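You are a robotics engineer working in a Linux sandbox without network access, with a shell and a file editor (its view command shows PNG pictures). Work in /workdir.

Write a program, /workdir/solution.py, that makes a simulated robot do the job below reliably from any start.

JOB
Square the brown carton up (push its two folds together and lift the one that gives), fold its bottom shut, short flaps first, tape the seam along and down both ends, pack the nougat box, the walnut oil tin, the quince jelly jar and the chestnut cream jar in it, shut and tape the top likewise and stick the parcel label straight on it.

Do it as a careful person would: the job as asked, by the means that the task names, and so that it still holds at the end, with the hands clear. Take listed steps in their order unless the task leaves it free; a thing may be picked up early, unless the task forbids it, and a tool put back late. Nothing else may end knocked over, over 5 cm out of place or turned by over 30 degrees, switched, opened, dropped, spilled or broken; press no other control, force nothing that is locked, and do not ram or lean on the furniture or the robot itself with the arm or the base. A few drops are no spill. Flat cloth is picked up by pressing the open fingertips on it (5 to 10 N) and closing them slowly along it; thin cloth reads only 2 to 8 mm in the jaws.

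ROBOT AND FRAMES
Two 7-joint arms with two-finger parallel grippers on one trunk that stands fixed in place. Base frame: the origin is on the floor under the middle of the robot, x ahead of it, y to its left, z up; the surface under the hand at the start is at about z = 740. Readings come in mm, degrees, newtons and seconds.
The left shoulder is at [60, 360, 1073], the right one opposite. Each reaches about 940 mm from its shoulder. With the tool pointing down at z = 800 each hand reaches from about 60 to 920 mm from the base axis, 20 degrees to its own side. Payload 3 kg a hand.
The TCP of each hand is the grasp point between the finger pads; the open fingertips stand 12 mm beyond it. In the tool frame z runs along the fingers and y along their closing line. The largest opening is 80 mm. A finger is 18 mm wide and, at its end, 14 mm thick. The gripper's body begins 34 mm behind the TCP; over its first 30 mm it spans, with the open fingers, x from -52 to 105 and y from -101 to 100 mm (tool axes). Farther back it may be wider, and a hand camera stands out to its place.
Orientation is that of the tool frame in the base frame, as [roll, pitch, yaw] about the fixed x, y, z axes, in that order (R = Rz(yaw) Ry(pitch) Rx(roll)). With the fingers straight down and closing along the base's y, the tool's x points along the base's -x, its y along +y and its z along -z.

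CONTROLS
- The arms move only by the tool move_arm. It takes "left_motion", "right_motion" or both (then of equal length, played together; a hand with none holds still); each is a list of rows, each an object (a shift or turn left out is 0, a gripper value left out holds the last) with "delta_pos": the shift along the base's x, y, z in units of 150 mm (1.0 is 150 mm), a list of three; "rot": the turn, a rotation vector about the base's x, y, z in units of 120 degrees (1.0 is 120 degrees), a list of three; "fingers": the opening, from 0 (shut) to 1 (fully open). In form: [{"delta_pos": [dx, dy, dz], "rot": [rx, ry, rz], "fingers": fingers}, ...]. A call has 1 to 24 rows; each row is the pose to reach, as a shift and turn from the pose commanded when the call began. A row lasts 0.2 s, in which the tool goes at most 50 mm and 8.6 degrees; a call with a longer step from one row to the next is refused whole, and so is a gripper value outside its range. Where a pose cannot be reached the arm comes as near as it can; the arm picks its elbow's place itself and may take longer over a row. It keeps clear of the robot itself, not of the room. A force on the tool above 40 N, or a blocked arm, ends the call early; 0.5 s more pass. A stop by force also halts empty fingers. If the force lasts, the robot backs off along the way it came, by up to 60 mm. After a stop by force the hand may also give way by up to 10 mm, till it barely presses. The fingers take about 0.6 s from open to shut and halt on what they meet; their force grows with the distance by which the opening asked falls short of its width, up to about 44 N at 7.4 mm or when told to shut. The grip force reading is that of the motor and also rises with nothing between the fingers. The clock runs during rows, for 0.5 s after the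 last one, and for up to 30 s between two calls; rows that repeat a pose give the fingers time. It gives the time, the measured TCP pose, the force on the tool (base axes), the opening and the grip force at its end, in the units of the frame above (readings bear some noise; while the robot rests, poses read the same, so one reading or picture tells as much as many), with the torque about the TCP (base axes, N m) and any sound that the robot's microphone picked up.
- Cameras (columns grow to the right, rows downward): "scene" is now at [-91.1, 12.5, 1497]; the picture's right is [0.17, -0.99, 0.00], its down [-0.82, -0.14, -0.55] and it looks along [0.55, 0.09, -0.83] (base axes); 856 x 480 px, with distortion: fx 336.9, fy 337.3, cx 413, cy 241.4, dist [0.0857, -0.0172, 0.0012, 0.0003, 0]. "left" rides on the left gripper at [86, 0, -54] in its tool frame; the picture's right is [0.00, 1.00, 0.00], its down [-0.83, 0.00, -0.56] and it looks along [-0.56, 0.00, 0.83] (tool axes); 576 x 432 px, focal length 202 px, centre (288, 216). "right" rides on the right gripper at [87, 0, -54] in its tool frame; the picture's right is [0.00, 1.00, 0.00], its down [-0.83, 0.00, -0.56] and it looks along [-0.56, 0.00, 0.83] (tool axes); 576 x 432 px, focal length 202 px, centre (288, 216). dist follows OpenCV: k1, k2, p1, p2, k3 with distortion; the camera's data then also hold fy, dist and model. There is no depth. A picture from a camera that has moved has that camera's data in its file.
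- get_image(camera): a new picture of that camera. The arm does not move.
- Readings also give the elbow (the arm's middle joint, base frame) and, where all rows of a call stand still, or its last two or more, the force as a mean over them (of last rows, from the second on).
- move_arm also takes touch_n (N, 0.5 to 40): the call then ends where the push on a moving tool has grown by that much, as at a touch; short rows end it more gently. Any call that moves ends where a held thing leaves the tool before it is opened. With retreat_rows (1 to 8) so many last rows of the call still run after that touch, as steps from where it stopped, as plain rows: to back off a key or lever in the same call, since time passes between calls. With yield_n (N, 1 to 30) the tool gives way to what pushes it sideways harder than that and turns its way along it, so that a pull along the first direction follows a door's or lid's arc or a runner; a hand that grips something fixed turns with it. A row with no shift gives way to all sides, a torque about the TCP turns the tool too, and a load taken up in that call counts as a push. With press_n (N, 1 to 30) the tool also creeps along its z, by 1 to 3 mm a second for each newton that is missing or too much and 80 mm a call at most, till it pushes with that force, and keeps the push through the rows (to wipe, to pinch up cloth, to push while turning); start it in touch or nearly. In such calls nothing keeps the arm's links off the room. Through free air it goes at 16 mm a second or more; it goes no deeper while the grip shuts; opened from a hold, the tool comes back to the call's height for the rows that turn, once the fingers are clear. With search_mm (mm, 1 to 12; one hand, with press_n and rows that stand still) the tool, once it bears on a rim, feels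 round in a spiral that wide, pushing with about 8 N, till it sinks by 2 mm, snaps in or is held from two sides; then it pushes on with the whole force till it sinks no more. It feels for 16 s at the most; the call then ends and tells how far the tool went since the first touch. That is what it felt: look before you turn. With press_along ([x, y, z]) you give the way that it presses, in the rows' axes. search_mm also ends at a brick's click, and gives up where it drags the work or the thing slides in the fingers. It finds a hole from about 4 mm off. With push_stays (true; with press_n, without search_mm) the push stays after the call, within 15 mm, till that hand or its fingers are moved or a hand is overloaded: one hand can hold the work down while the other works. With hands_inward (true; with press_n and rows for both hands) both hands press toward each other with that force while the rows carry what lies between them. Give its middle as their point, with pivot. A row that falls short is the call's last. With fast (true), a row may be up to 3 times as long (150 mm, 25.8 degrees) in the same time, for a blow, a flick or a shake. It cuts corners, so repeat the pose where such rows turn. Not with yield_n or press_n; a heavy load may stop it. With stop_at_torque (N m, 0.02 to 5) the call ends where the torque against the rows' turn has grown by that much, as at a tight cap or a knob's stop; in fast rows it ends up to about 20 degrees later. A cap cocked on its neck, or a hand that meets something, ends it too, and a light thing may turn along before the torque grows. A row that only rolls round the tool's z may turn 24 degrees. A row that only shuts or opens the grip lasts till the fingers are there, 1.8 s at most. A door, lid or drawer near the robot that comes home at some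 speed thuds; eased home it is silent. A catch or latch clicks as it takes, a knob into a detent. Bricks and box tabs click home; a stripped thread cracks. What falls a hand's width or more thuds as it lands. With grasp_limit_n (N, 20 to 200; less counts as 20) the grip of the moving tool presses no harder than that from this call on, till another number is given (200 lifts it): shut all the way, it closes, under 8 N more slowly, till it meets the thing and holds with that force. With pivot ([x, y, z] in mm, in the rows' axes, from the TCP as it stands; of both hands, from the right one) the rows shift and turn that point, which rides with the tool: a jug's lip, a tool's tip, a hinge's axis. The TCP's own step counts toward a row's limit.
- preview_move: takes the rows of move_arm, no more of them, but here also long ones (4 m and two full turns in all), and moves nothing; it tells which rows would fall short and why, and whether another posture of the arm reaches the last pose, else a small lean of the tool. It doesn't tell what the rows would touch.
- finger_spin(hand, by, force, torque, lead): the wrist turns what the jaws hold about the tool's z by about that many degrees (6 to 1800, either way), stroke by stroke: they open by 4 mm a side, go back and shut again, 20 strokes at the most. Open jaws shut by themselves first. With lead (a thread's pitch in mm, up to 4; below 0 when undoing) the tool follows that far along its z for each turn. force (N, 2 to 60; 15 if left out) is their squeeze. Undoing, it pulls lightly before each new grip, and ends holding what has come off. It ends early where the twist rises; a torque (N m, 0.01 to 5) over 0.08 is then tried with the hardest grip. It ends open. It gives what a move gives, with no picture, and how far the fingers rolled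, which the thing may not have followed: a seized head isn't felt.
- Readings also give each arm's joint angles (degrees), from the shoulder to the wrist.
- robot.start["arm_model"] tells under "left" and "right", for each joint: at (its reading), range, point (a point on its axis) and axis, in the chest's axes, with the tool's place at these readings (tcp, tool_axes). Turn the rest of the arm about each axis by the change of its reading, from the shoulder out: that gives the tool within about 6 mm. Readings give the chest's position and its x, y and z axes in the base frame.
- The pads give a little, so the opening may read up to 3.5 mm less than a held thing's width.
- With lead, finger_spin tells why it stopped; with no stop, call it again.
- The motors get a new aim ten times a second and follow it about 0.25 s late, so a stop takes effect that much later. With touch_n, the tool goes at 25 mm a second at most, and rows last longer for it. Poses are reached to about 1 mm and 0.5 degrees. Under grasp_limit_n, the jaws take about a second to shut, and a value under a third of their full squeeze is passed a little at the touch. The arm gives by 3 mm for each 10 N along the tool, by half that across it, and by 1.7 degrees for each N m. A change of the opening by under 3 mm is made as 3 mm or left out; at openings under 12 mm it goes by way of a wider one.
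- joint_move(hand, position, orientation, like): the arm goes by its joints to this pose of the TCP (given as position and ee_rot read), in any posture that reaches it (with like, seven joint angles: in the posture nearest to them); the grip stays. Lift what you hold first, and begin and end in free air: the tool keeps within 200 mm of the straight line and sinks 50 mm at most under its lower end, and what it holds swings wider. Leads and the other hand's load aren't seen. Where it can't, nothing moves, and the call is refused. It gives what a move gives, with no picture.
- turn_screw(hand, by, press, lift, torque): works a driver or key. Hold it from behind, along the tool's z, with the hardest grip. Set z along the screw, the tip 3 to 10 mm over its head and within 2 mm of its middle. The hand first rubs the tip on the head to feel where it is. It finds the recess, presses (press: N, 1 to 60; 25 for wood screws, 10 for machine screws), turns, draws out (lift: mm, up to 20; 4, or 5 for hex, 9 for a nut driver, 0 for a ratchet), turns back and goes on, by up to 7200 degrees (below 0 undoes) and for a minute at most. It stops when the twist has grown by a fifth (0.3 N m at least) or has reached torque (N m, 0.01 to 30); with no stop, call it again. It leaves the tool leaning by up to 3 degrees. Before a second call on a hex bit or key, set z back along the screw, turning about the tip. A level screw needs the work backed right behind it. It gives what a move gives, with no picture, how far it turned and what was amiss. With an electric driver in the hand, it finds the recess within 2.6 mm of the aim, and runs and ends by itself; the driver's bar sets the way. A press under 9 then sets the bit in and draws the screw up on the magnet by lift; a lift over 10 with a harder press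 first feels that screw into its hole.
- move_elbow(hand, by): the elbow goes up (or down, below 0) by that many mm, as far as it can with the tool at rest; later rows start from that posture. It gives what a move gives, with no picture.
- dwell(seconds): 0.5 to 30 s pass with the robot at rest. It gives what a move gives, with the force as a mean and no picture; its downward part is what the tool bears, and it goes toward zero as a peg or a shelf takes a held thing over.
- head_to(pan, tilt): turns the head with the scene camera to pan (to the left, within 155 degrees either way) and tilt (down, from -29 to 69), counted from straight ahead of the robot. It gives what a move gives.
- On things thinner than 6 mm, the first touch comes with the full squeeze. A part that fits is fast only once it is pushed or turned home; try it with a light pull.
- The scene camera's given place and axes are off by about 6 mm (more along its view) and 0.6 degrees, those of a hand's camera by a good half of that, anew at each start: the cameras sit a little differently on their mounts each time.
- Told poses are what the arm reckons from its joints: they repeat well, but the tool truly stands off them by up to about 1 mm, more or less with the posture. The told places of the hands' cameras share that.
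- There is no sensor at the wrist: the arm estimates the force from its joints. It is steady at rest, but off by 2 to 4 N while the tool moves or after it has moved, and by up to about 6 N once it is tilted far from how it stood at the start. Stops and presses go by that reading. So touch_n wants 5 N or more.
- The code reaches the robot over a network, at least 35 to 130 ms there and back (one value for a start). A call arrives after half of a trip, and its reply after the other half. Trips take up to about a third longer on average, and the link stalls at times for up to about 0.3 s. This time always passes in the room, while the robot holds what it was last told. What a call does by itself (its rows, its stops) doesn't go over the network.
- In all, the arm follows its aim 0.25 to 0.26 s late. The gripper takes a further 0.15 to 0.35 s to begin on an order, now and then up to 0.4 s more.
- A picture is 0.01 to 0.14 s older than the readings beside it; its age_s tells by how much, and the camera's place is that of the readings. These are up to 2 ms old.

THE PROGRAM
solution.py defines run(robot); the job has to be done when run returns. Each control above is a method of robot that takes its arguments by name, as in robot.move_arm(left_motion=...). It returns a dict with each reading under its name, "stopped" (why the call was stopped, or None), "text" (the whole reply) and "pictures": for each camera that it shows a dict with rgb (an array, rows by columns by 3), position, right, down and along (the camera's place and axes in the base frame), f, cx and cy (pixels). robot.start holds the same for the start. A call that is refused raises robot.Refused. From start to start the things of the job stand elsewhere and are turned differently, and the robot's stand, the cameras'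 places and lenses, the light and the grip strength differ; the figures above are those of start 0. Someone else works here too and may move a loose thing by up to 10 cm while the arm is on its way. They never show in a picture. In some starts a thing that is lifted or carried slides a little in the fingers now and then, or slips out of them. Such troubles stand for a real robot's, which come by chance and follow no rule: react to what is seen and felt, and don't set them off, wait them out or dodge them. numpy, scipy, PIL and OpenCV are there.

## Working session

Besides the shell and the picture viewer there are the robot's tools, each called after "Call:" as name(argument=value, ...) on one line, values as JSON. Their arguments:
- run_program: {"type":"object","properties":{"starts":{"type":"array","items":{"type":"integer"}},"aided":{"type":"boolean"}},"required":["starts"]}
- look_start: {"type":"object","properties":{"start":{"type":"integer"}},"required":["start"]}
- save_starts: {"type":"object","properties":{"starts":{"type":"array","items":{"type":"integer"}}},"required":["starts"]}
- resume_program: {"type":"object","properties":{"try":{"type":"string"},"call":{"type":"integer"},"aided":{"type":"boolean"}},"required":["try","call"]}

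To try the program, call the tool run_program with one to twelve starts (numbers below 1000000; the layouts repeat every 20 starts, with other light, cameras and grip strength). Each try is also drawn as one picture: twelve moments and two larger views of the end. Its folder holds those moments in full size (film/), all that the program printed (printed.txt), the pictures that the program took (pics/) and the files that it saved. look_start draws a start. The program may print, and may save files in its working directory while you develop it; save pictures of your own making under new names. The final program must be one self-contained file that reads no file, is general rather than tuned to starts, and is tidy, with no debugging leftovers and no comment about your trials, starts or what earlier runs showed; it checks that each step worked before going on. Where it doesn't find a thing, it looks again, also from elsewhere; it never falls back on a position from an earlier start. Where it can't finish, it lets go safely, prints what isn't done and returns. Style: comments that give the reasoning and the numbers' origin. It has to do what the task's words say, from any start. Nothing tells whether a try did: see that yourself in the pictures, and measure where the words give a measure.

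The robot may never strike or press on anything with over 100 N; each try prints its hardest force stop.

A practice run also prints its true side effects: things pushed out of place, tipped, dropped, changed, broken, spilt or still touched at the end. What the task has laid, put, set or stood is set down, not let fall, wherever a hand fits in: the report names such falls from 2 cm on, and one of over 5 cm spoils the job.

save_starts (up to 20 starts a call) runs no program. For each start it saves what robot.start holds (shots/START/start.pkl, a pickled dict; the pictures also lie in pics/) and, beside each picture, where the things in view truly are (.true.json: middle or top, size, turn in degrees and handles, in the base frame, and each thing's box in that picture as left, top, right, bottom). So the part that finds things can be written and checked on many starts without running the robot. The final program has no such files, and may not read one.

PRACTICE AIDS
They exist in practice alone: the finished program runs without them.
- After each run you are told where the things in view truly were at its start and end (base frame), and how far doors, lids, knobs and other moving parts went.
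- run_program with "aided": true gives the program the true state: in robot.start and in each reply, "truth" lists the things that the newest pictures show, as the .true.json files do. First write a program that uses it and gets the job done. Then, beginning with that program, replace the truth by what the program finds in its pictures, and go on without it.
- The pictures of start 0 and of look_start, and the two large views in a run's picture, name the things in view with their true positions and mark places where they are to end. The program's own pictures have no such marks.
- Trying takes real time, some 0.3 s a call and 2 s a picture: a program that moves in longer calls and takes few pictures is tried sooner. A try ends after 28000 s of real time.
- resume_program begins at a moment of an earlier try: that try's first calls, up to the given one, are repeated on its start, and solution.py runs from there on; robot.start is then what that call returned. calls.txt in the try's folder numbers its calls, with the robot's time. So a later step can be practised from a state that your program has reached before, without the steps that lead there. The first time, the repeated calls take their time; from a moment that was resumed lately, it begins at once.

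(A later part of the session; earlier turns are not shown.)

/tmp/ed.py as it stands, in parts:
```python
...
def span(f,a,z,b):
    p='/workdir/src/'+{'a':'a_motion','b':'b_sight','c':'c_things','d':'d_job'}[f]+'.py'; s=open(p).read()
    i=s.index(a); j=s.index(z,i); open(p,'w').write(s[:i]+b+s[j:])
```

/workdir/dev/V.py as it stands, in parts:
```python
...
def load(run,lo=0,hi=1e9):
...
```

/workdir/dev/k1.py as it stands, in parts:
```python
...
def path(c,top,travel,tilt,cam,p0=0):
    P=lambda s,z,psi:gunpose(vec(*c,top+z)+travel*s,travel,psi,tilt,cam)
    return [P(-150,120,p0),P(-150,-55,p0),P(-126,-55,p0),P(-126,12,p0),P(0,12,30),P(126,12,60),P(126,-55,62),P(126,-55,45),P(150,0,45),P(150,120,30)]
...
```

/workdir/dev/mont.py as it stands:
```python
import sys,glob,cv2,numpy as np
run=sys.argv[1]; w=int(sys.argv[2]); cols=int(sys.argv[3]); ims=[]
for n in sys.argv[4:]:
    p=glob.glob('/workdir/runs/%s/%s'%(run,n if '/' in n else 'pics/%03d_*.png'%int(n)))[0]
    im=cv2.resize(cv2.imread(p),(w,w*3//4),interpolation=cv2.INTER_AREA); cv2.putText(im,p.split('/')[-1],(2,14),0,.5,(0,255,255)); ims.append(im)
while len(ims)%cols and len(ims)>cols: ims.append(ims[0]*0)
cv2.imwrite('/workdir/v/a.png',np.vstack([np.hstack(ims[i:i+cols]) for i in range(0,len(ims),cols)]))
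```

View /workdir/v/a.png

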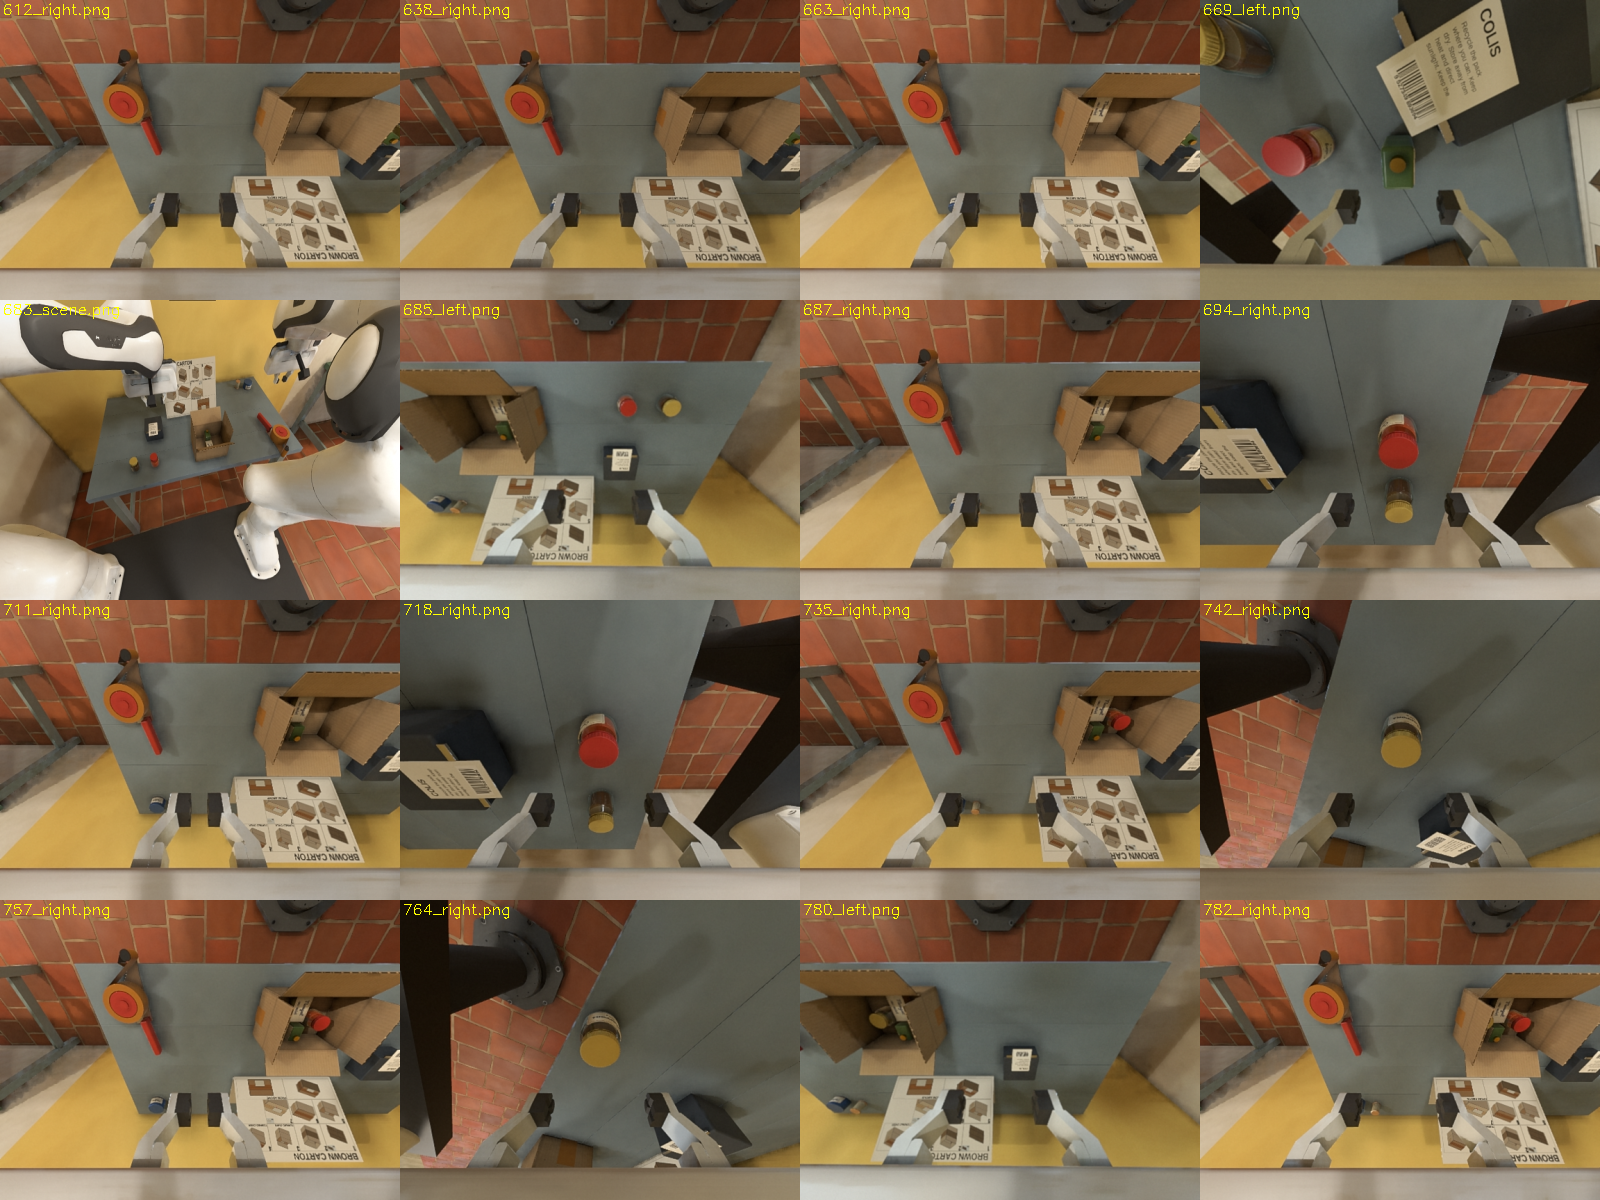

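```bash
cd /workdir; cat > dev/check.py <<'E'
import sys,glob,os,json,cv2,numpy as np
# montage of key moments of every start of a run: packed carton / bottom tape / end
run=sys.argv[1]; what=sys.argv[2]; only=sys.argv[3:]
def seq(d):
    L=sorted((int(os.path.basename(p).split('_')[0]),os.path.basename(p).split('_')[1][:-4],p) for p in glob.glob(d+'/pics/*.png'))
    G=[];i=0
    while i<len(L):
        if i+2<len(L) and [x[1] for x in L[i:i+3]]==['scene','left','right'] and L[i+2][0]-L[i][0]<=6:
            G.append(('T',L[i:i+3]));i+=3
        else: G.append(('S',L[i:i+1]));i+=1
    return G
def crop(p,c,half,size):
    j=json.load(open(p[:-4]+'.json')); im=cv2.imread(p)
    d=np.array(c,float)-np.array(j['position']); z=d@np.array(j['along'])
    f=j.get('f',j.get('fx')); u=j['cx']+f*(d@np.array(j['right']))/z; v=j['cy']+f*(d@np.array(j['down']))/z
    h=f*half/z
    M=np.array([[size/2/h,0,size/2-u*size/2/h],[0,size/2/h,size/2-v*size/2/h]])
    return cv2.warpAffine(im,M,(size,size),flags=cv2.INTER_CUBIC)
rows=[]
for d in sorted(glob.glob('/workdir/runs/%s_start*'%run)):
    if only and d.split('start')[-1] not in only: continue
    G=seq(d); s=''.join(g[0] for g in G)
    import re
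    groups=[m.span() for m in re.finditer('S{5,}',s)]
    print(d.split('/')[-1],s)
    groups=[g for g in groups if g[0]>15]
    # the widest gap between taping groups holds the packing
    k=max(range(len(groups)-1),key=lambda i:groups[i+1][0]-groups[i][1])
    a,b=groups[k][1],groups[k+1][0]
    last=max(i for i in range(a,b) if s[i]=='S' and 'TTTT' in s[i:b])
    if what=='pack': T=[G[last+1][1]]
    elif what=='bottom': T=[G[a][1]]
    elif what=='end': T=[[g for g in G if g[0]=='T'][-1][1]]
    ims=[]
    for t in T:
        for n,cam,p in t:
            im=crop(p,[480,float(os.environ.get('Y',-140)),800],float(os.environ.get('H',230)),260); im=np.clip(im*1.35,0,255).astype(np.uint8)
            cv2.putText(im,'%s %d %s'%(d.split('start')[-1],n,cam),(2,14),0,.5,(0,255,255)); ims.append(im)
    rows.append(np.hstack(ims))
if len(rows)%2: rows.append(rows[0]*0)
cv2.imwrite('/workdir/v/a.png',np.vstack([np.hstack(rows[i:i+2]) for i in range(0,len(rows),2)]))
E
python3 dev/check.py 112 pack
```

```text
112_start108 SSSTSSSSSSSSSSTSTSSSSSTTTTTTTSSSSSSTTTTTSSSSSSTTTTTTSTSTSTSTSTTTTTSSSSSSTTTTTSSSSSSTTSTSSSSS
112_start109 SSSTSSSSSSSSSSSSSSTTTTTTTSSSSSSTTTTTSSSSSSTTTTTTSTSTSTSTSTSTSTTTTTSSSSSSTTTTTSSSSSSTTSTSSSSS
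112_start110 SSSTSSSSSSSSSTSSSSSTTTTTTTSSSSSSTTSSSSSSTTTTTSSSSSSTTTTTTSTSTSTSTTTTTSSSSSSTTTTTSSSSSSTTSTSSSSS
112_start111 SSSTTSSSSSSSSSSSSSSTTTTTTTSSSSSSTTTTTSSSSSSTTTTTTSTSTSTSTSTTTTTTSSSSSSTTTTTSSSSSSTTSTSSSSSSSSS
112_start113 SSSTTTTSSSSSSSSSSTSTSSSSSTTTTTTTSSSSSSTTTTTSSSSSSTTTTTTSTSTSSTSTSTTTTTSSSSSSTTTTTSSSSSSTTSTSSSSSSSSS
112_start116 SSSTSSSSSSSSSSSSSSTTTTTTTSSSSSSTTTTTSSSSSSTTSSSSSSSSSSSSTTTTTTSTSTSTSTSTTTTTSSSSSSTTTTTSSSSSSTTSTSSSSS
112_start117 SSSTSSSSSSSSSSSSSSTTTTTTTSSSSSSTTTTTSSSSSSTTTTTTSTSTSTSTTTTTSSSSSSTTTTTSSSSSSTTSTSSSSS
112_start118 SSSTTSSSSSSSSSSSSSSTTTTTTTSSSSSSTTTTTSSSSSSTTTTTTSTSTSTSTSTSTTTTTTSSSSSSTTTTTSSSSSSTTSTSSSSSSSSS
112_start123 SSSTSSSSSSSSSSSSSSTTTTTTTSSSSSSTTTTTSSSSSSTTTTTTSTSTSTSTTTTTSSSSSSTTTTTSSSSSSTTSTSSSSS
112_start134 SSSTSSSSSSSSSSSSSSTTTTTTTSSSSSSTTTTTSSSSSSTTTTTTTSTSTSTSTSTSTTTTTTSSSSSSTTTTTSSSSSSTTSTSSSSS
112_start135 SSSTSSSSSSSSSSTSTSSSSSTTTTTTSSSSSSTTTTTSSSSSSTTTTTTSTSTSTSTSTSTTTTTSSSSSSTTTTTSSSSSSTTSTSTTSSSSS
112_start139 SSSTSSSSSSSSSSTSTSTSSTSSSTTTTTTTSSSSSSTTTTTSSSSSSTTTTTTSTSTSTSTSTSTSTSTTTTTSSSSSSTTTTTTSSSSSSTTSTSSSSS
```

View /workdir/v/a.png

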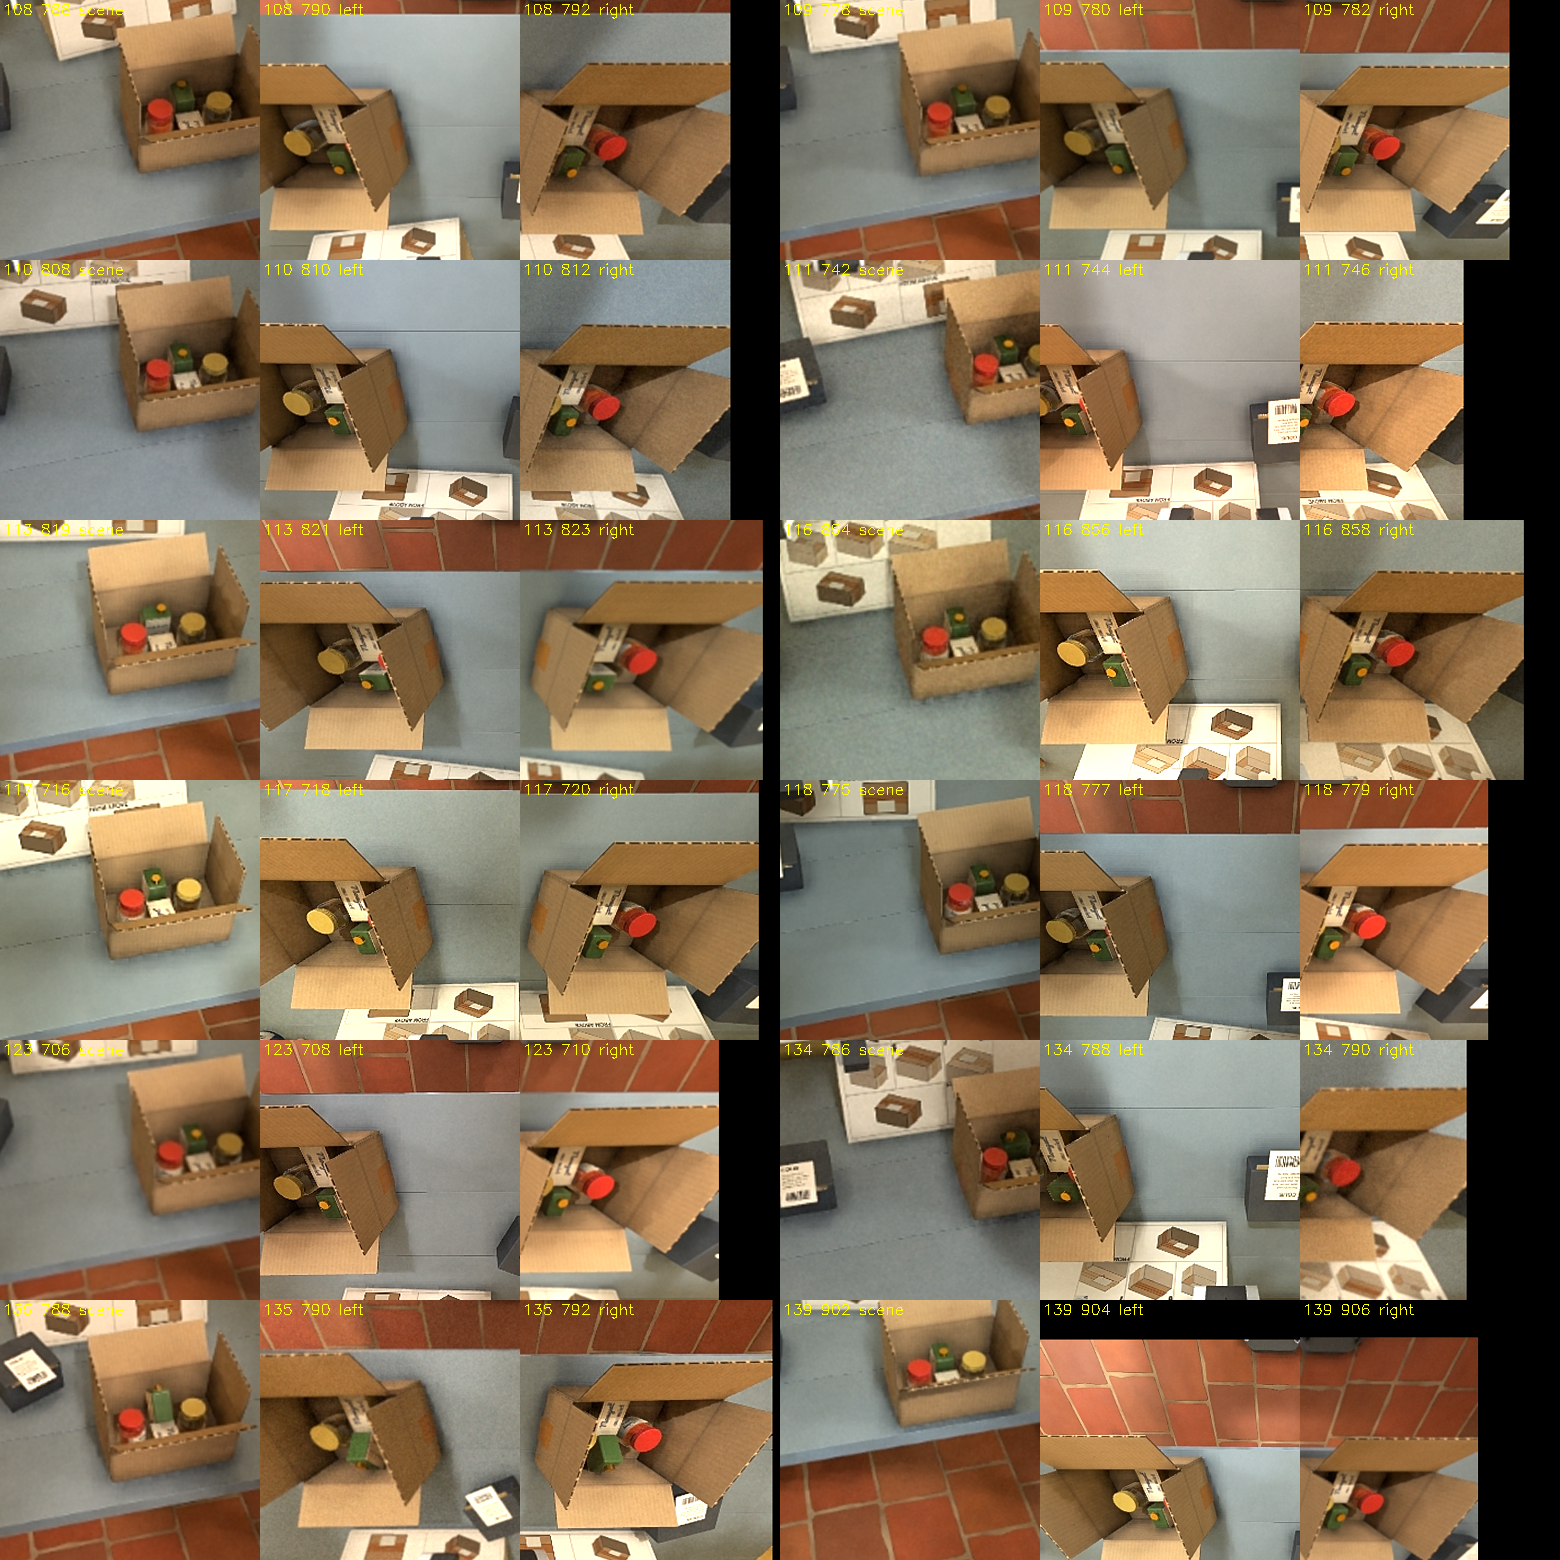

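```bash
cd /workdir; cat runs/112_start135/printed.txt; ls runs/112_start135/pics | grep png | sort -n | awk -F_ '$1>600 && $1<860' | tr '\n' ' '; sed -i 's/,260)/,int(os.environ.get("S",260)))/' dev/check.py; sed -i 's/for i in range(0,len(rows),2)\]))/for i in range(0,len(rows),2)]) if not only else np.vstack(rows[:len(only)]))/' dev/check.py; Y=-230 H=170 S=500 python3 dev/check.py 112 pack 134 135 >/dev/null
```

```text
While trying to pack the nougat box: the nougat box is not where it seemed to be
602_scene.png 604_left.png 606_right.png 640_scene.png 642_left.png 644_right.png 651_left.png 665_scene.png 667_left.png 669_right.png 676_left.png 687_scene.png 689_left.png 691_right.png 698_left.png 713_scene.png 715_left.png 717_right.png 723_left.png 737_scene.png 739_left.png 741_right.png 748_right.png 762_scene.png 764_left.png 766_right.png 773_left.png 788_scene.png 790_left.png 792_right.png 825_scene.png 827_left.png 829_right.png 859_scene.png 
```

View /workdir/v/a.png

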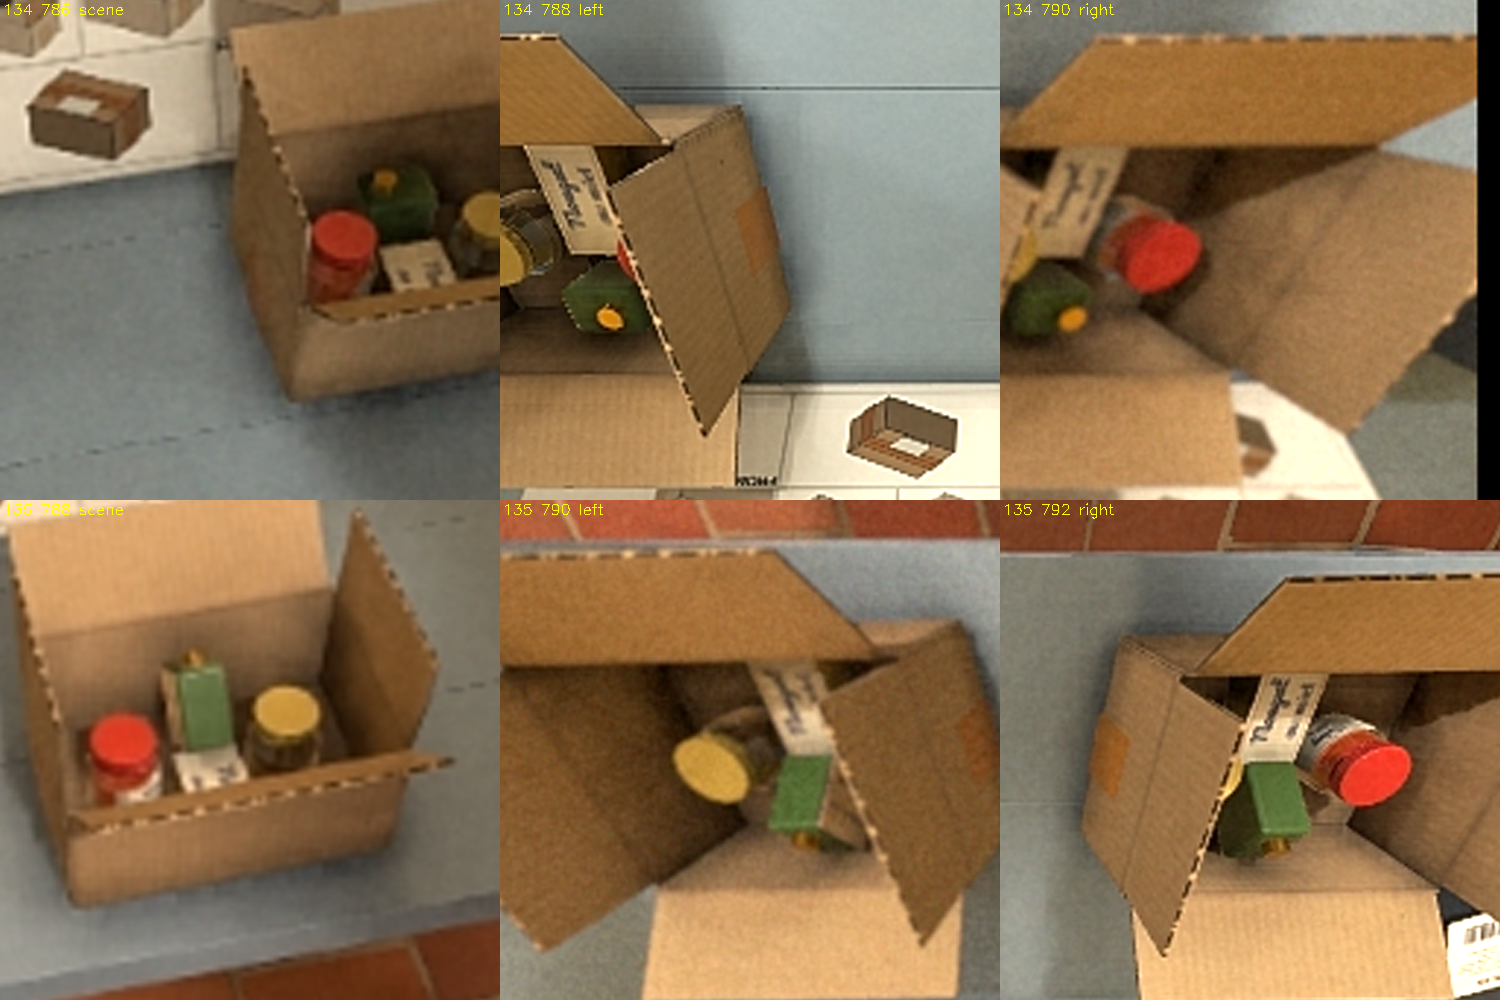

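```bash
cd /workdir; python3 dev/mont.py 112_start135 400 4 642 651 667 676 687 689 691 698 713 715 717 723 737 739 741 748; grep -n "def \|^[A-Z_]* = " src/d_job.py | head -120
```

```text
5:GUN_GRIPS = [(vec(-35, -17, 32), R) for R in (frame(-Z, -X), frame(-Z, X), turn(Y, -25) @ frame(-Z, X))]
6:WORK_GRIP = GUN_GRIPS[-1]
7:ROLLER = vec(141.5, -49.5, 29)                              # the middle of its roller, whose radius is 12
8:TAB = 46                                                    # the leaflet shows the tape half way down the end walls
14:PACKING = {
21:SQUEEZE = {(NOUGAT, 0): (41, 20), (GUN, 1): (0, 22)}
22:TABLE_TOP = Block((0, 0, TABLE / 2), (4000, 4000, TABLE))
23:CIRCLE = np.vstack([drum(0, 0, 140, [0]), drum(0, 0, 210, [120])])  # the room in which the carton and the fingers turn
24:FOOTING = drum(0, 0, 105, [0])                              # this much of it has to be table
25:STILL = np.zeros(3), np.eye(3)
26:EDGE = (-9, 0, 12)                                          # the fingertips' edge away from the camera
29:def swings(a, b):
35:def on_gun(stand, grip):
40:def roll_of(gun):
45:def load_points(block, grip, opening=30):
51:    def __init__(self, robot):
60:    def achieve(self, what, done, action, tries=3):
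83:    def back_off(self):
95:    def best(self, options, enough=10, least=0):
109:    def free_place(self, wish, cloud, footing, but=(), also=()):
122:    def take(self, name, choose):
126:        def seen_from(hand, pose):
151:    def look_again(self, name, hand, pose):
159:    def grips(self, name, thing, packing, camera=-X):
176:    def carry(self, name, choose):
182:        def check_hold():
210:    def survey(self):
217:    def choose_station(self):
239:    def set_aside(self, name, wish, keep_free):
249:    def move_good(self, name, wish, keep_free):
255:        def moves(thing):
267:        def lifts(thing):
293:    def slide_away(self, name, top, moves, newtons):
299:        def room(by):
302:        def options():
321:    def gun_stands(self):
332:    def gun_at(self, stand, slack):
336:    def move_gun(self, stands):
366:    def gun_mishaps(self):
383:    def room_at_gun(self, way, opening=60):
388:    def carry_gun(self, stands):
392:        def options(gun, lift):
399:        def lowest(gun):
409:    def set_gun_down(self, pose):
418:    def turn_gun_over(self, stands):
425:        def arc(stand, side, camera):                       # the fingers are 291 mm from the roller's front
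429:        def places():
437:        def options(gun):
454:    def topple_gun(self):
462:        def options():
491:    def drag_gun(self, stands):
495:        def merit(by):
505:    def drag(self, carton):
524:    def square_up(self):
526:        def go_on(carton):
541:    def left_stop(carton, angle, push):
548:    def prise(self, carton):
554:        def poses(angles, push=None):
575:    def crank(self, carton):
581:        def notch(a, gap=None):
617:    def fold(self):
619:        def long_ones_in(c):
626:    def fold_short(self, carton):
646:    def fold_long(self, carton):
653:        def on_left_flap(angle):
657:        def sweep(side, end, aside):
691:    def shift(self, carton, foot, yaw):
709:        def stroke(start, camera):
710:            def at(share, gap, moved):
727:    def roller_at(carton, grip, out, up, tilt=35):
732:    def taping_ways(self, carton, stand):
743:    def tape(self):
758:        def go_on(carton):
777:    def hold_shut(self, carton):
791:    def lay_strip(self, carton):
799:        def look():
806:        def at(*spot):
839:    def turn_over(self):
840:        def go_on(carton):
850:    def rolling_way(carton, after, hand, ahead):
864:        def at(angle, squeeze, lift):
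873:    def roll(self, carton):
888:    def set_long_flaps(self, low, high, outward):
890:        def wrong(carton):
893:        def plan(carton, sides, hand, lean):
913:        def bend(carton):
942:    def pack(self):
948:    def stowing_ways(self, name, thing):
970:    def fell_in(self, carton, name):
976:    def stow(self, carton, name):
994:    def label(self):
997:        def labelled(carton):
1005:        def go_on(carton):
1030:    def dabbing(carton, point):
1034:    def labelling_ways(self, carton, feeder, pinches):
1039:        def holding(point, forward, slope):
1056:    def draw_label(self, way):
1065:    def lay_label(self, carton, middle, ways):
1069:        def dab(along):
1090:    def tidy_up(self):
1100:    def steps(self):
```

View /workdir/v/a.png

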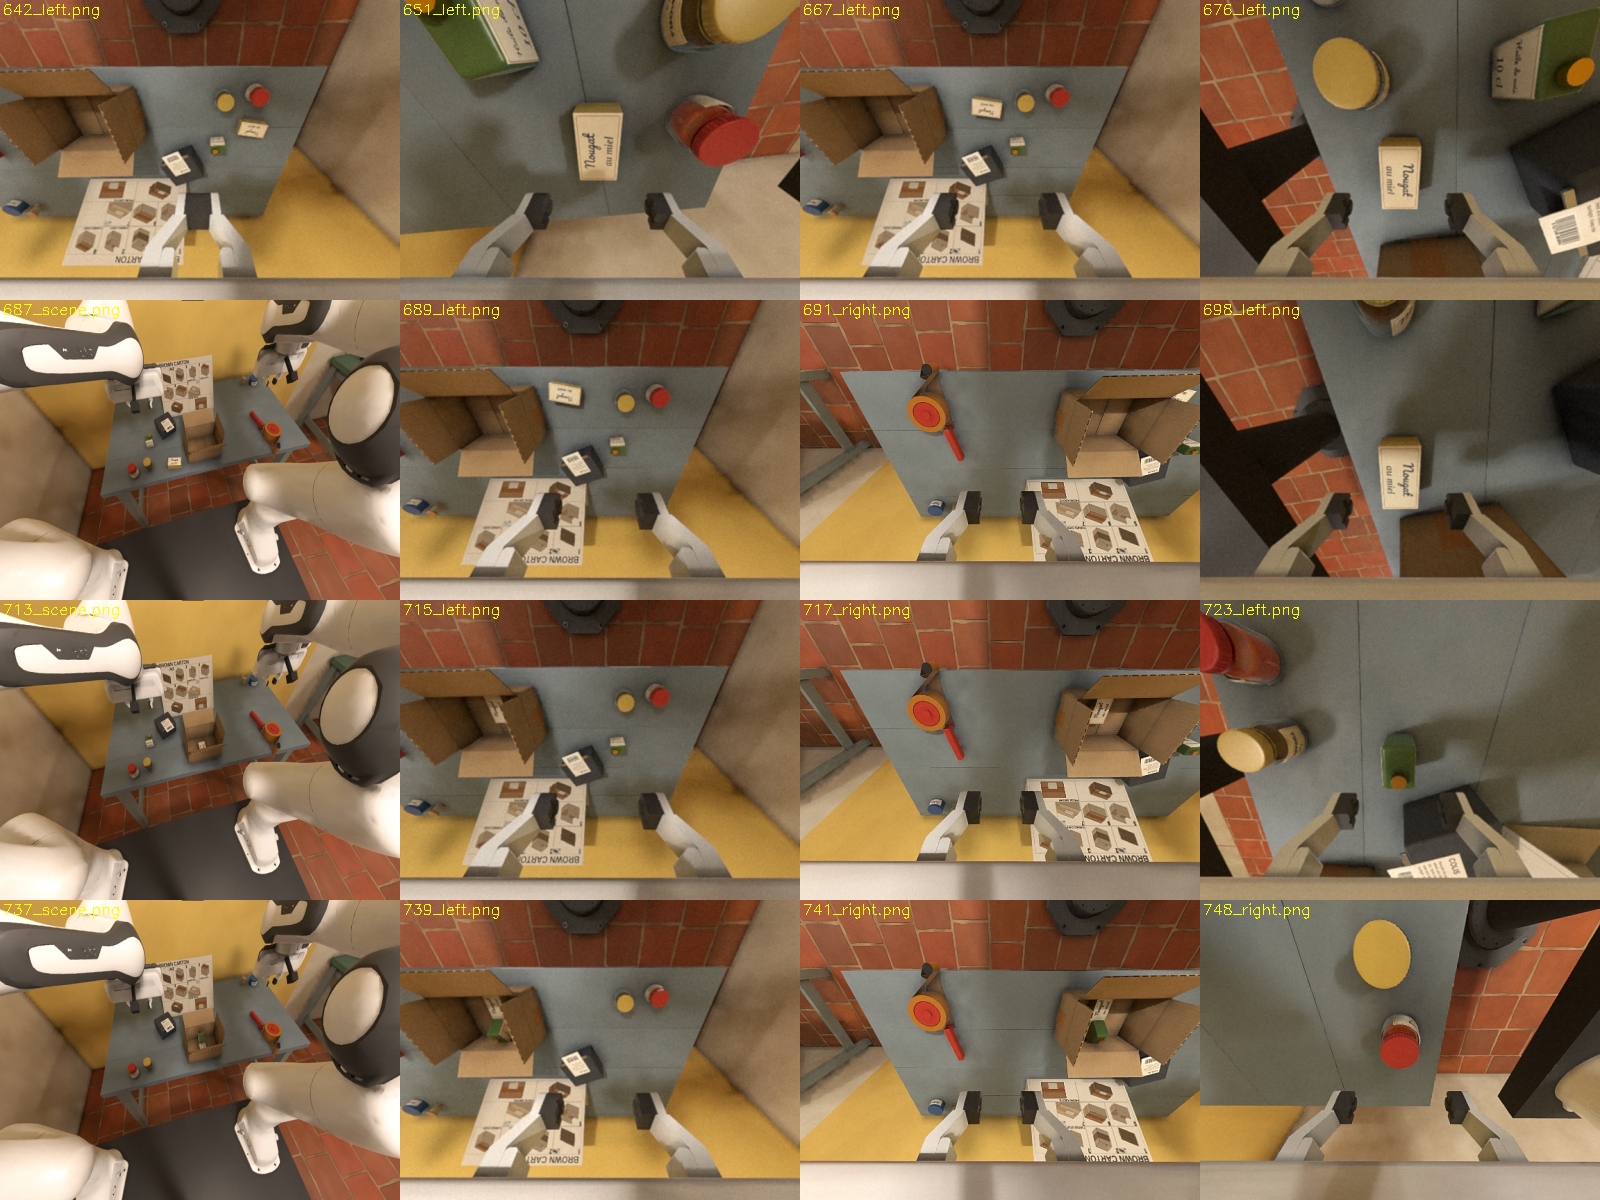

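```bash
cd /workdir; sed -n 1,320p src/d_job.py
```

```text
# --------------------------------------------------------------------------------------------------------- job

# Grips on the tape gun, as the hand's pose in the gun's axes. All take the handle's front end, near the weight.
GUN_GRIPS = [(vec(-35, -17, 32), R) for R in (frame(-Z, -X), frame(-Z, X), turn(Y, -25) @ frame(-Z, X))]
WORK_GRIP = GUN_GRIPS[-1]
ROLLER = vec(141.5, -49.5, 29)                              # the middle of its roller, whose radius is 12
TAB = 46                                                    # the leaflet shows the tape half way down the end walls

# How each good is packed: its place (along u, v and up), the camera's side there, the hand's lean from that side,
# and how far from the middle and how deep the fingers take it. The hand (202 by 157 mm) only fits
# into the carton, or over its rim, in these ways. The short flaps make the floor 4 mm higher at the ends.
Packing = namedtuple('Packing', 'slot camera lean offset depth')
PACKING = {
    NOUGAT: Packing(vec(0, -30, 5), Y, 12, 22, 14),
    TIN: Packing(vec(0, 46.5, 5), Y, 15, 0, 32),
    QUINCE: Packing(vec(-55, 0, 9), X, 0, 0, 12),
    CHESTNUT: Packing(vec(55, 0, 9), -X, 0, 0, 12),
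}
# Opening and force. The thin box gives by 3 mm under the gentlest grip; the upturned gun has to swing in the fingers.
SQUEEZE = {(NOUGAT, 0): (41, 20), (GUN, 1): (0, 22)}
TABLE_TOP = Block((0, 0, TABLE / 2), (4000, 4000, TABLE))
CIRCLE = np.vstack([drum(0, 0, 140, [0]), drum(0, 0, 210, [120])])  # the room in which the carton and the fingers turn
FOOTING = drum(0, 0, 105, [0])                              # this much of it has to be table
STILL = np.zeros(3), np.eye(3)
EDGE = (-9, 0, 12)                                          # the fingertips' edge away from the camera


def swings(a, b):
    """Ways from one pose to another with the wrist turning either way round."""
    middle = between(a, b, 0.5)
    return [[a, middle, b], [a, (middle[0], turn(Z, 180) @ middle[1]), b]]


def on_gun(stand, grip):
    """The hand's pose for a grip on the gun that lies at a stand (foot, yaw)."""
    return compose((stand[0], turn(Z, stand[1])), grip)


def roll_of(gun):
    """The middle of the gun's tape roll."""
    return gun.centre + gun.axes @ vec(37, 10, 0)


def load_points(block, grip, opening=30):
    """The hand and what it holds, in tool axes."""
    return np.vstack([hand_points(opening), (block.points(30) - grip[0]) @ grip[1]])


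class Job:
    def __init__(self, robot):
        self.rig = Rig(robot)
        self.eyes, self.things = Eyes(self.rig), self.rig.things
        self.carton = self.station = self.gun_home = self.gun_stand = self.pick = None
        self.expected, self.attempt = [], 0
        self.gun_tries = iter(range(45))                    # for the whole job, so that a gun that is gone ends it

    # ------------------------------------------------------------------------------------------ ways of working

    def achieve(self, what, done, action, tries=3):
        """Acts on the carton and looks at it until it is as it should be."""
        for self.attempt in range(tries):
            if done(self.carton):
                return
            self.expected = []                              # the action says how it may leave the carton
            note('ACT', what, action.__name__, '#%d' % self.rig.robot.n)
            try:
                action(self.carton)
            except Trouble as trouble:
                print(f'While trying to {what}: {trouble}')
                note('TROUBLE', what, trouble)
                self.expected *= not isinstance(trouble, Cramped)
                self.back_off()
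            self.carton = self.eyes.carton(*self.expected, self.carton)
            if GUN in self.eyes.lost or not self.gun_at(self.gun_stand, 50):
                with suppress(Trouble):
                    self.move_gun([self.gun_stand])
                self.carton = self.eyes.carton(self.carton)
            tr(self.rig)
        if not done(self.carton):
            raise Trouble(f'could not {what}')

    def back_off(self):
        """Lets go and draws the hands back along their fingers, then up and aside."""
        rig = self.rig
        for hand in HANDS:
            if rig.aim[hand][0][2] < CLEAR - 5:
                with suppress(Trouble):
                    rig.grip(hand, min(80, rig.width(hand) + 12))
                    rig.slide(hand, -40 * rig.aim[hand][1][:, 2], step=10)
        for way_out, hand in product((rig.rise, rig.park, rig.park), HANDS):      # one may wait for the other
            with suppress(Trouble):
                way_out(hand)

    def best(self, options, enough=10, least=0):
        """The first option (hand, ..., its way or both hands' ways) that is followed with ease, else the easiest."""
        eases = []
        for option in options:
            ways = option[-1] if isinstance(option[-1], dict) else {option[0]: option[-1]}
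            eases.append((self.rig.ease(**ways), option))
            if eases[-1][0] >= enough:
                break
        ease, option = max(eases, key=lambda pair: pair[0], default=(0, None))
        note('  best', len(eases), round(ease))
        if ease <= least:
            raise Cramped('neither arm finds a way')
        return option

    def free_place(self, wish, cloud, footing, but=(), also=()):
        """The place near a wish at which a cloud of points is clear of all things and others are on the table.

        The arms' reach is wide but shallow, so it rather gives way sideways.
        """
        spots = Plan(level(wish), (300, 400), 10).points.reshape(-1, 3)
        spots = spots[self.eyes.table.distance(spots[:, None] + footing).max(1) < 0]
        blocks = [thing for name, thing in self.things.items() if name not in but] + list(also)
        for spot in spots[np.argsort(np.linalg.norm((spots - level(wish)) * (3, 1, 0), axis=1))]:
            if all(block.distance(cloud + spot).min() > 8 for block in blocks):
                return spot
        return None

    def take(self, name, choose):
        """Grips a thing. choose gives (hand, opening, way) for it; the way begins with the grip."""
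        rig, eyes, stance = self.rig, self.eyes, self.things[name].stance

        def seen_from(hand, pose):
            rig.move(**{hand: pose})
            return eyes.spot(name, [eyes.view(hand)], self.things[name].foot) and self.things[name].stance == stance

        for _ in range(4):
            before = self.things[name]
            hand, opening, way = choose(before)
            over = shifted(way[0], Z * 70 + (before.foot - level(way[0][0])) * (stance > 0))
            rig.prepare(fingers=opening, but=name, **{hand: [over] + way})
            if not any(seen_from(hand, shifted(over, Z * up)) for up in ((130, 60) if stance else (0, 130))):
                break
            thing = self.things[name]                       # someone may have moved it meanwhile
            twist = wrap(thing.yaw - before.yaw, 360 if name == GUN or stance else 180)
            twist *= len(STANCES[name][stance].yaws) > 1    # an upright jar is the same all round
            if max(distance(thing.foot, before.foot), abs(twist)) < (15 if stance else 7):
                self.pick = thing.foot + turn(Z, twist) @ (way[0][0] - before.foot), turn(Z, twist) @ way[0][1]
                rig.move(step=15, wary=True, **{hand: [shifted(self.pick, Z * 50), self.pick]})
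                width = rig.grip(hand, *SQUEEZE.get((name, stance), (0, 200)))
                if not 15 < width < opening - 3 or rig.squeeze(hand) < 5:
                    break
                note('  took', name, rig.width(hand), rig.squeeze(hand), rig.force(hand).round())
                return hand, opening, [self.pick] + way[1:]
        eyes.lost.add(name)
        raise Trouble(f'the {name} is not where it seemed to be')

    def look_again(self, name, hand, pose):
        """Makes sure from close by that a thing has not been moved or misjudged."""
        before = self.things[name]
        self.rig.move(**{hand: pose})
        self.eyes.spot(name, [self.eyes.view(hand)], before.foot)
        if distance(self.things[name].foot, before.foot) > 12 or self.things[name].stance != before.stance:
            raise Trouble(f'the {name} is not as it seemed')

    def grips(self, name, thing, packing, camera=-X):
        """Grips on a good, as (opening, pose): first those with the most room and the camera on the given side."""
        size, found = 2 * KINDS[name].body.half, []
        angles = {NOUGAT: (0, 180), TIN: (0, 180, 90, 270)}.get(name, range(0, 360, 30))
        for angle in () if thing.stance else angles:
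            along = heading(thing.yaw + angle)
            pose = (thing.foot + along * packing.offset + Z * (size[2] - packing.depth + 12),
                    leaning(along, -along, packing.lean))
            for slack in (22, 12):
                opening = size[int(angle % 180 == 0)] + slack
                room = self.rig.room([shifted(pose, Z * 200), pose], hand_points(opening), name, [self.carton.block()])
                if room > 2:
                    edgewise = name == TIN and angle % 180 > 0
                    found.append((min(room, 8) + slack / 2 + 2 * along @ camera - 6 * edgewise, opening, pose))
                    break
        return [grip[1:] for grip in sorted(found, key=lambda grip: -grip[0])]

    def carry(self, name, choose):
        """Takes a good along a way whose last poses lead straight down to its place, and lets go there."""
        rig = self.rig
        hand, _, way = self.take(name, choose)
        width, thing = rig.width(hand), self.things[name]

        def check_hold():
            if abs(rig.width(hand) - width) > 4 or rig.squeeze(hand) < 5:
                self.things[name] = KINDS[name].body.put(rig.aim[hand][0], thing.yaw)
                self.eyes.lost.add(name)
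                raise Trouble(f'the {name} has slipped from the fingers')

        try:
            rig.move(step=10, **{hand: at_height(way[0], min(way[0][0][2] + 40, way[1][0][2]))})
            rig.move(step=30, **{hand: way[1:-2]})
            rig.move(step=10, **{hand: way[-2]})
            rig.move(step=4, **{hand: way[-1]})
        except Trouble:                                     # if it is still in the hand, it goes back to where it stood
            check_hold()
            here = rig.aim[hand][0]
            detours = [distance(a, here) + distance(here, b) - distance(a, b) for (a, _), (b, _) in zip(way, way[1:])]
            rig.move(step=25, **{hand: way[max(np.argmin(detours), 1):0:-1]})
            rig.move(step=8, **{hand: way[0]})
            raise
        note('  carried', name, rig.force(hand).round(), KNOWN.get(name, {}).get('foot_top_z'))
        check_hold()
        centre, axes = compose(compose(way[-1], inverse(way[0])), (thing.centre, thing.axes))
        self.things[name] = KINDS[name].body.put(centre, bearing(axes[:, 0]))
        self.eyes.lost.discard(name)
        rig.grip(hand, width + 14)
        rig.move(step=15, **{hand: [way[-2], shifted(way[-2], Z * 60)]})

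    # ------------------------------------------------------------------------------------------------ making room

    def survey(self):
        """Finds everything and takes the gun out of the way."""
        self.carton = self.eyes.survey()
        self.gun_home = self.things[GUN]
        self.choose_station()
        self.gun_stand = self.move_gun(self.gun_stands()[:4])

    def choose_station(self):
        """The place where the carton is worked on has room for it lying flat and for the hands at their widest."""
        flat, lying = Carton(-Y * HALF_SHORT, -90, lying=True, skew=2), Carton((0, 0), -90, lying=True, shut_below=True)
        poses = self.rolling_way(lying, lying.but(lying=False), 'left', 45)[::2]
        poses += self.rolling_way(Carton((0, 0), -90, lying=False), lying, 'left', 45)[::2]
        poses += [self.left_stop(flat, a, -15) for a in (2, 60, 75, 92)]
        shape = np.vstack([hand_points(80, 30), drum(0, 0, 55, (-130, -200))])            # with the wrist
        hands = np.vstack([shape @ R.T + p - Z * TABLE for p, R in poses])
        cloud = np.vstack([flat.block().points(25) - Z * TABLE, hands + Y * 8, CIRCLE])
        self.station = self.free_place(vec(500, -180), cloud, FOOTING, but=[GUN])
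        if self.station is None or self.station[1] < -290:  # so far right, the left arm would be at full stretch
            self.station = self.free_place(vec(500, -180), cloud, FOOTING, but=[GUN, *GOODS])
        if self.station is None:
            raise Trouble('there is no room on the table')
        note('station', self.station, 'table', self.eyes.table.foot)
        for name in GOODS * 2:
            if name in self.things and self.things[name].distance(cloud + self.station).min() < 5:
                with suppress(Trouble):
                    self.set_aside(name, self.things[name].foot, cloud + self.station)
                self.back_off()
                self.eyes.find(name, self.eyes.overview(self.things[name].foot, 200))

    def set_aside(self, name, wish, keep_free):
        """Moves a good or, if it is hemmed in, a neighbour of it."""
        foot = self.things[name].foot
        around = np.vstack([keep_free, Block(foot, (170, 170, 20)).points(25)])
        gaps = {good: distance(self.things[good].foot, foot) for good in GOODS if good in self.things}
        for good in sorted((good for good in gaps if gaps[good] < 200), key=gaps.get):
            with suppress(Cramped):
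                return self.move_good(good, *((wish, keep_free) if good == name else (self.things[good].foot, around)))
        raise Cramped(f'the {name} is hemmed in')

    def move_good(self, name, wish, keep_free):
        """Moves a good as near to a wish as it can stand clear of some points, with room round it for the hand."""
        rig, body, carton = self.rig, KINDS[name].body, self.carton.block()
        upright = PACKING[name]._replace(lean=0, offset=0, depth=23 if name == TIN else 12)
        others = [thing for other, thing in self.things.items() if other != name] + [carton]

        def moves(thing):
            spots = Plan(level(wish), (300, 400), 20).points.reshape(-1, 3)
            for spot in spots[np.argsort(np.linalg.norm(spots - level(wish), axis=1))]:
                moved = body.put(spot, thing.yaw)
                if (self.eyes.table.distance(spot) < -60 and distance(spot, thing.foot) > 20 and spot[0] < 680
                        and abs(spot[1] - self.station[1]) > 200          # else the carton would come to hide it
                        and min(other.distance(moved.points(15)).min() for other in others) > 35
                        and moved.distance(keep_free).min() > 20
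                        and all(self.grips(name, body.put(spot + 6 * heading(a), thing.yaw), PACKING[name])
                                for a in (0, 120, 240))):
                    yield spot - thing.foot

        def lifts(thing):
            top = thing.axes[:, 2]
            if thing.stance:    # a toppled jar is stood up on the way; at these leans the hand clears the table
                grips = [(74, (thing.centre + top * 10, leaning(top * side, top, lean)))
                         for side, lean in ((-1, 50), (1, 30))]
                turns = [turn(Z, a) @ turn(np.cross(top, Z), 93) for a in (0, 70, -70, 140, -140)]
            else:
                grips = self.grips(name, thing, upright)[:4] or self.grips(name, thing, upright._replace(lean=-35))
                turns = [np.eye(3)]
            for by, R, (opening, grip), hand in product(islice(moves(thing), 3), turns, grips, HANDS):
                end = compose((thing.foot + by + Z * body.half[2], R), shifted(grip, -thing.centre))
                low = not thing.stance and rig.room([grip, end], load_points(thing, grip), name, [carton]) > 5
                way = [shifted(between(grip, end, share), Z * (15 if low else 100)) for share in (0, 0.5, 1)]
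                if rig.room([grip] + way + [end], hand_points(opening), name, [carton]) > 3:
                    yield hand, opening, [grip] + way + [shifted(end, Z * 14), end]

        rig.park(*HANDS)
        try:
            note('  aside', name)
            self.carry(name, lambda thing: self.best(lifts(thing)))
        except Cramped:
            if name != NOUGAT:                              # a taller thing would topple
                raise
            thing = self.things[name]
            self.slide_away(name, thing.foot + Z * 2 * body.half[2], moves(thing), 6)

    def slide_away(self, name, top, moves, newtons):
        """Where there is no room for the fingers beside a thing, their tips press on its top and slide it away."""
        rig, thing, carton = self.rig, self.things[name], [self.carton.block()]
        holds = [leaning(heading(angle)) for angle in (180, 135, 225, 90, 270)]
        holds += [leaning(out, out, 40) for out in (self.carton.u, -self.carton.u, -self.carton.v)]  # off a wall

        def room(by):
            return rig.room([STILL, shifted(STILL, by)], thing.points(15), name, carton)

        def options():
            for by in moves:
                if room(by) > min(4, room(0 * by) - 1):
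                    for R, hand in product(holds, HANDS):
                        way = [place(top + step, R, tip(R)) for step in (Z * 150, Z * 8, Z * 8 + by)]
                        if rig.room(way, hand_points(0), name, carton) > 3:
                            yield hand, by, way

        hand, by, way = self.best(islice(options(), 30))
        note('  slide', by)
        rig.prepare(fingers=0, but=name, **{hand: way})
        self.look_again(name, hand, way[0])
        rig.move(step=15, wary=True, **{hand: way[1]})
        if rig.feel(hand, -Z, newtons, 21):
            rig.slide(hand, by, step=8)
            self.things[name] = STANCES[name][thing.stance].body.put(thing.foot + by, thing.yaw, thing.stance)
        rig.slide(hand, Z * 60, step=15)
        rig.rise(hand)
```

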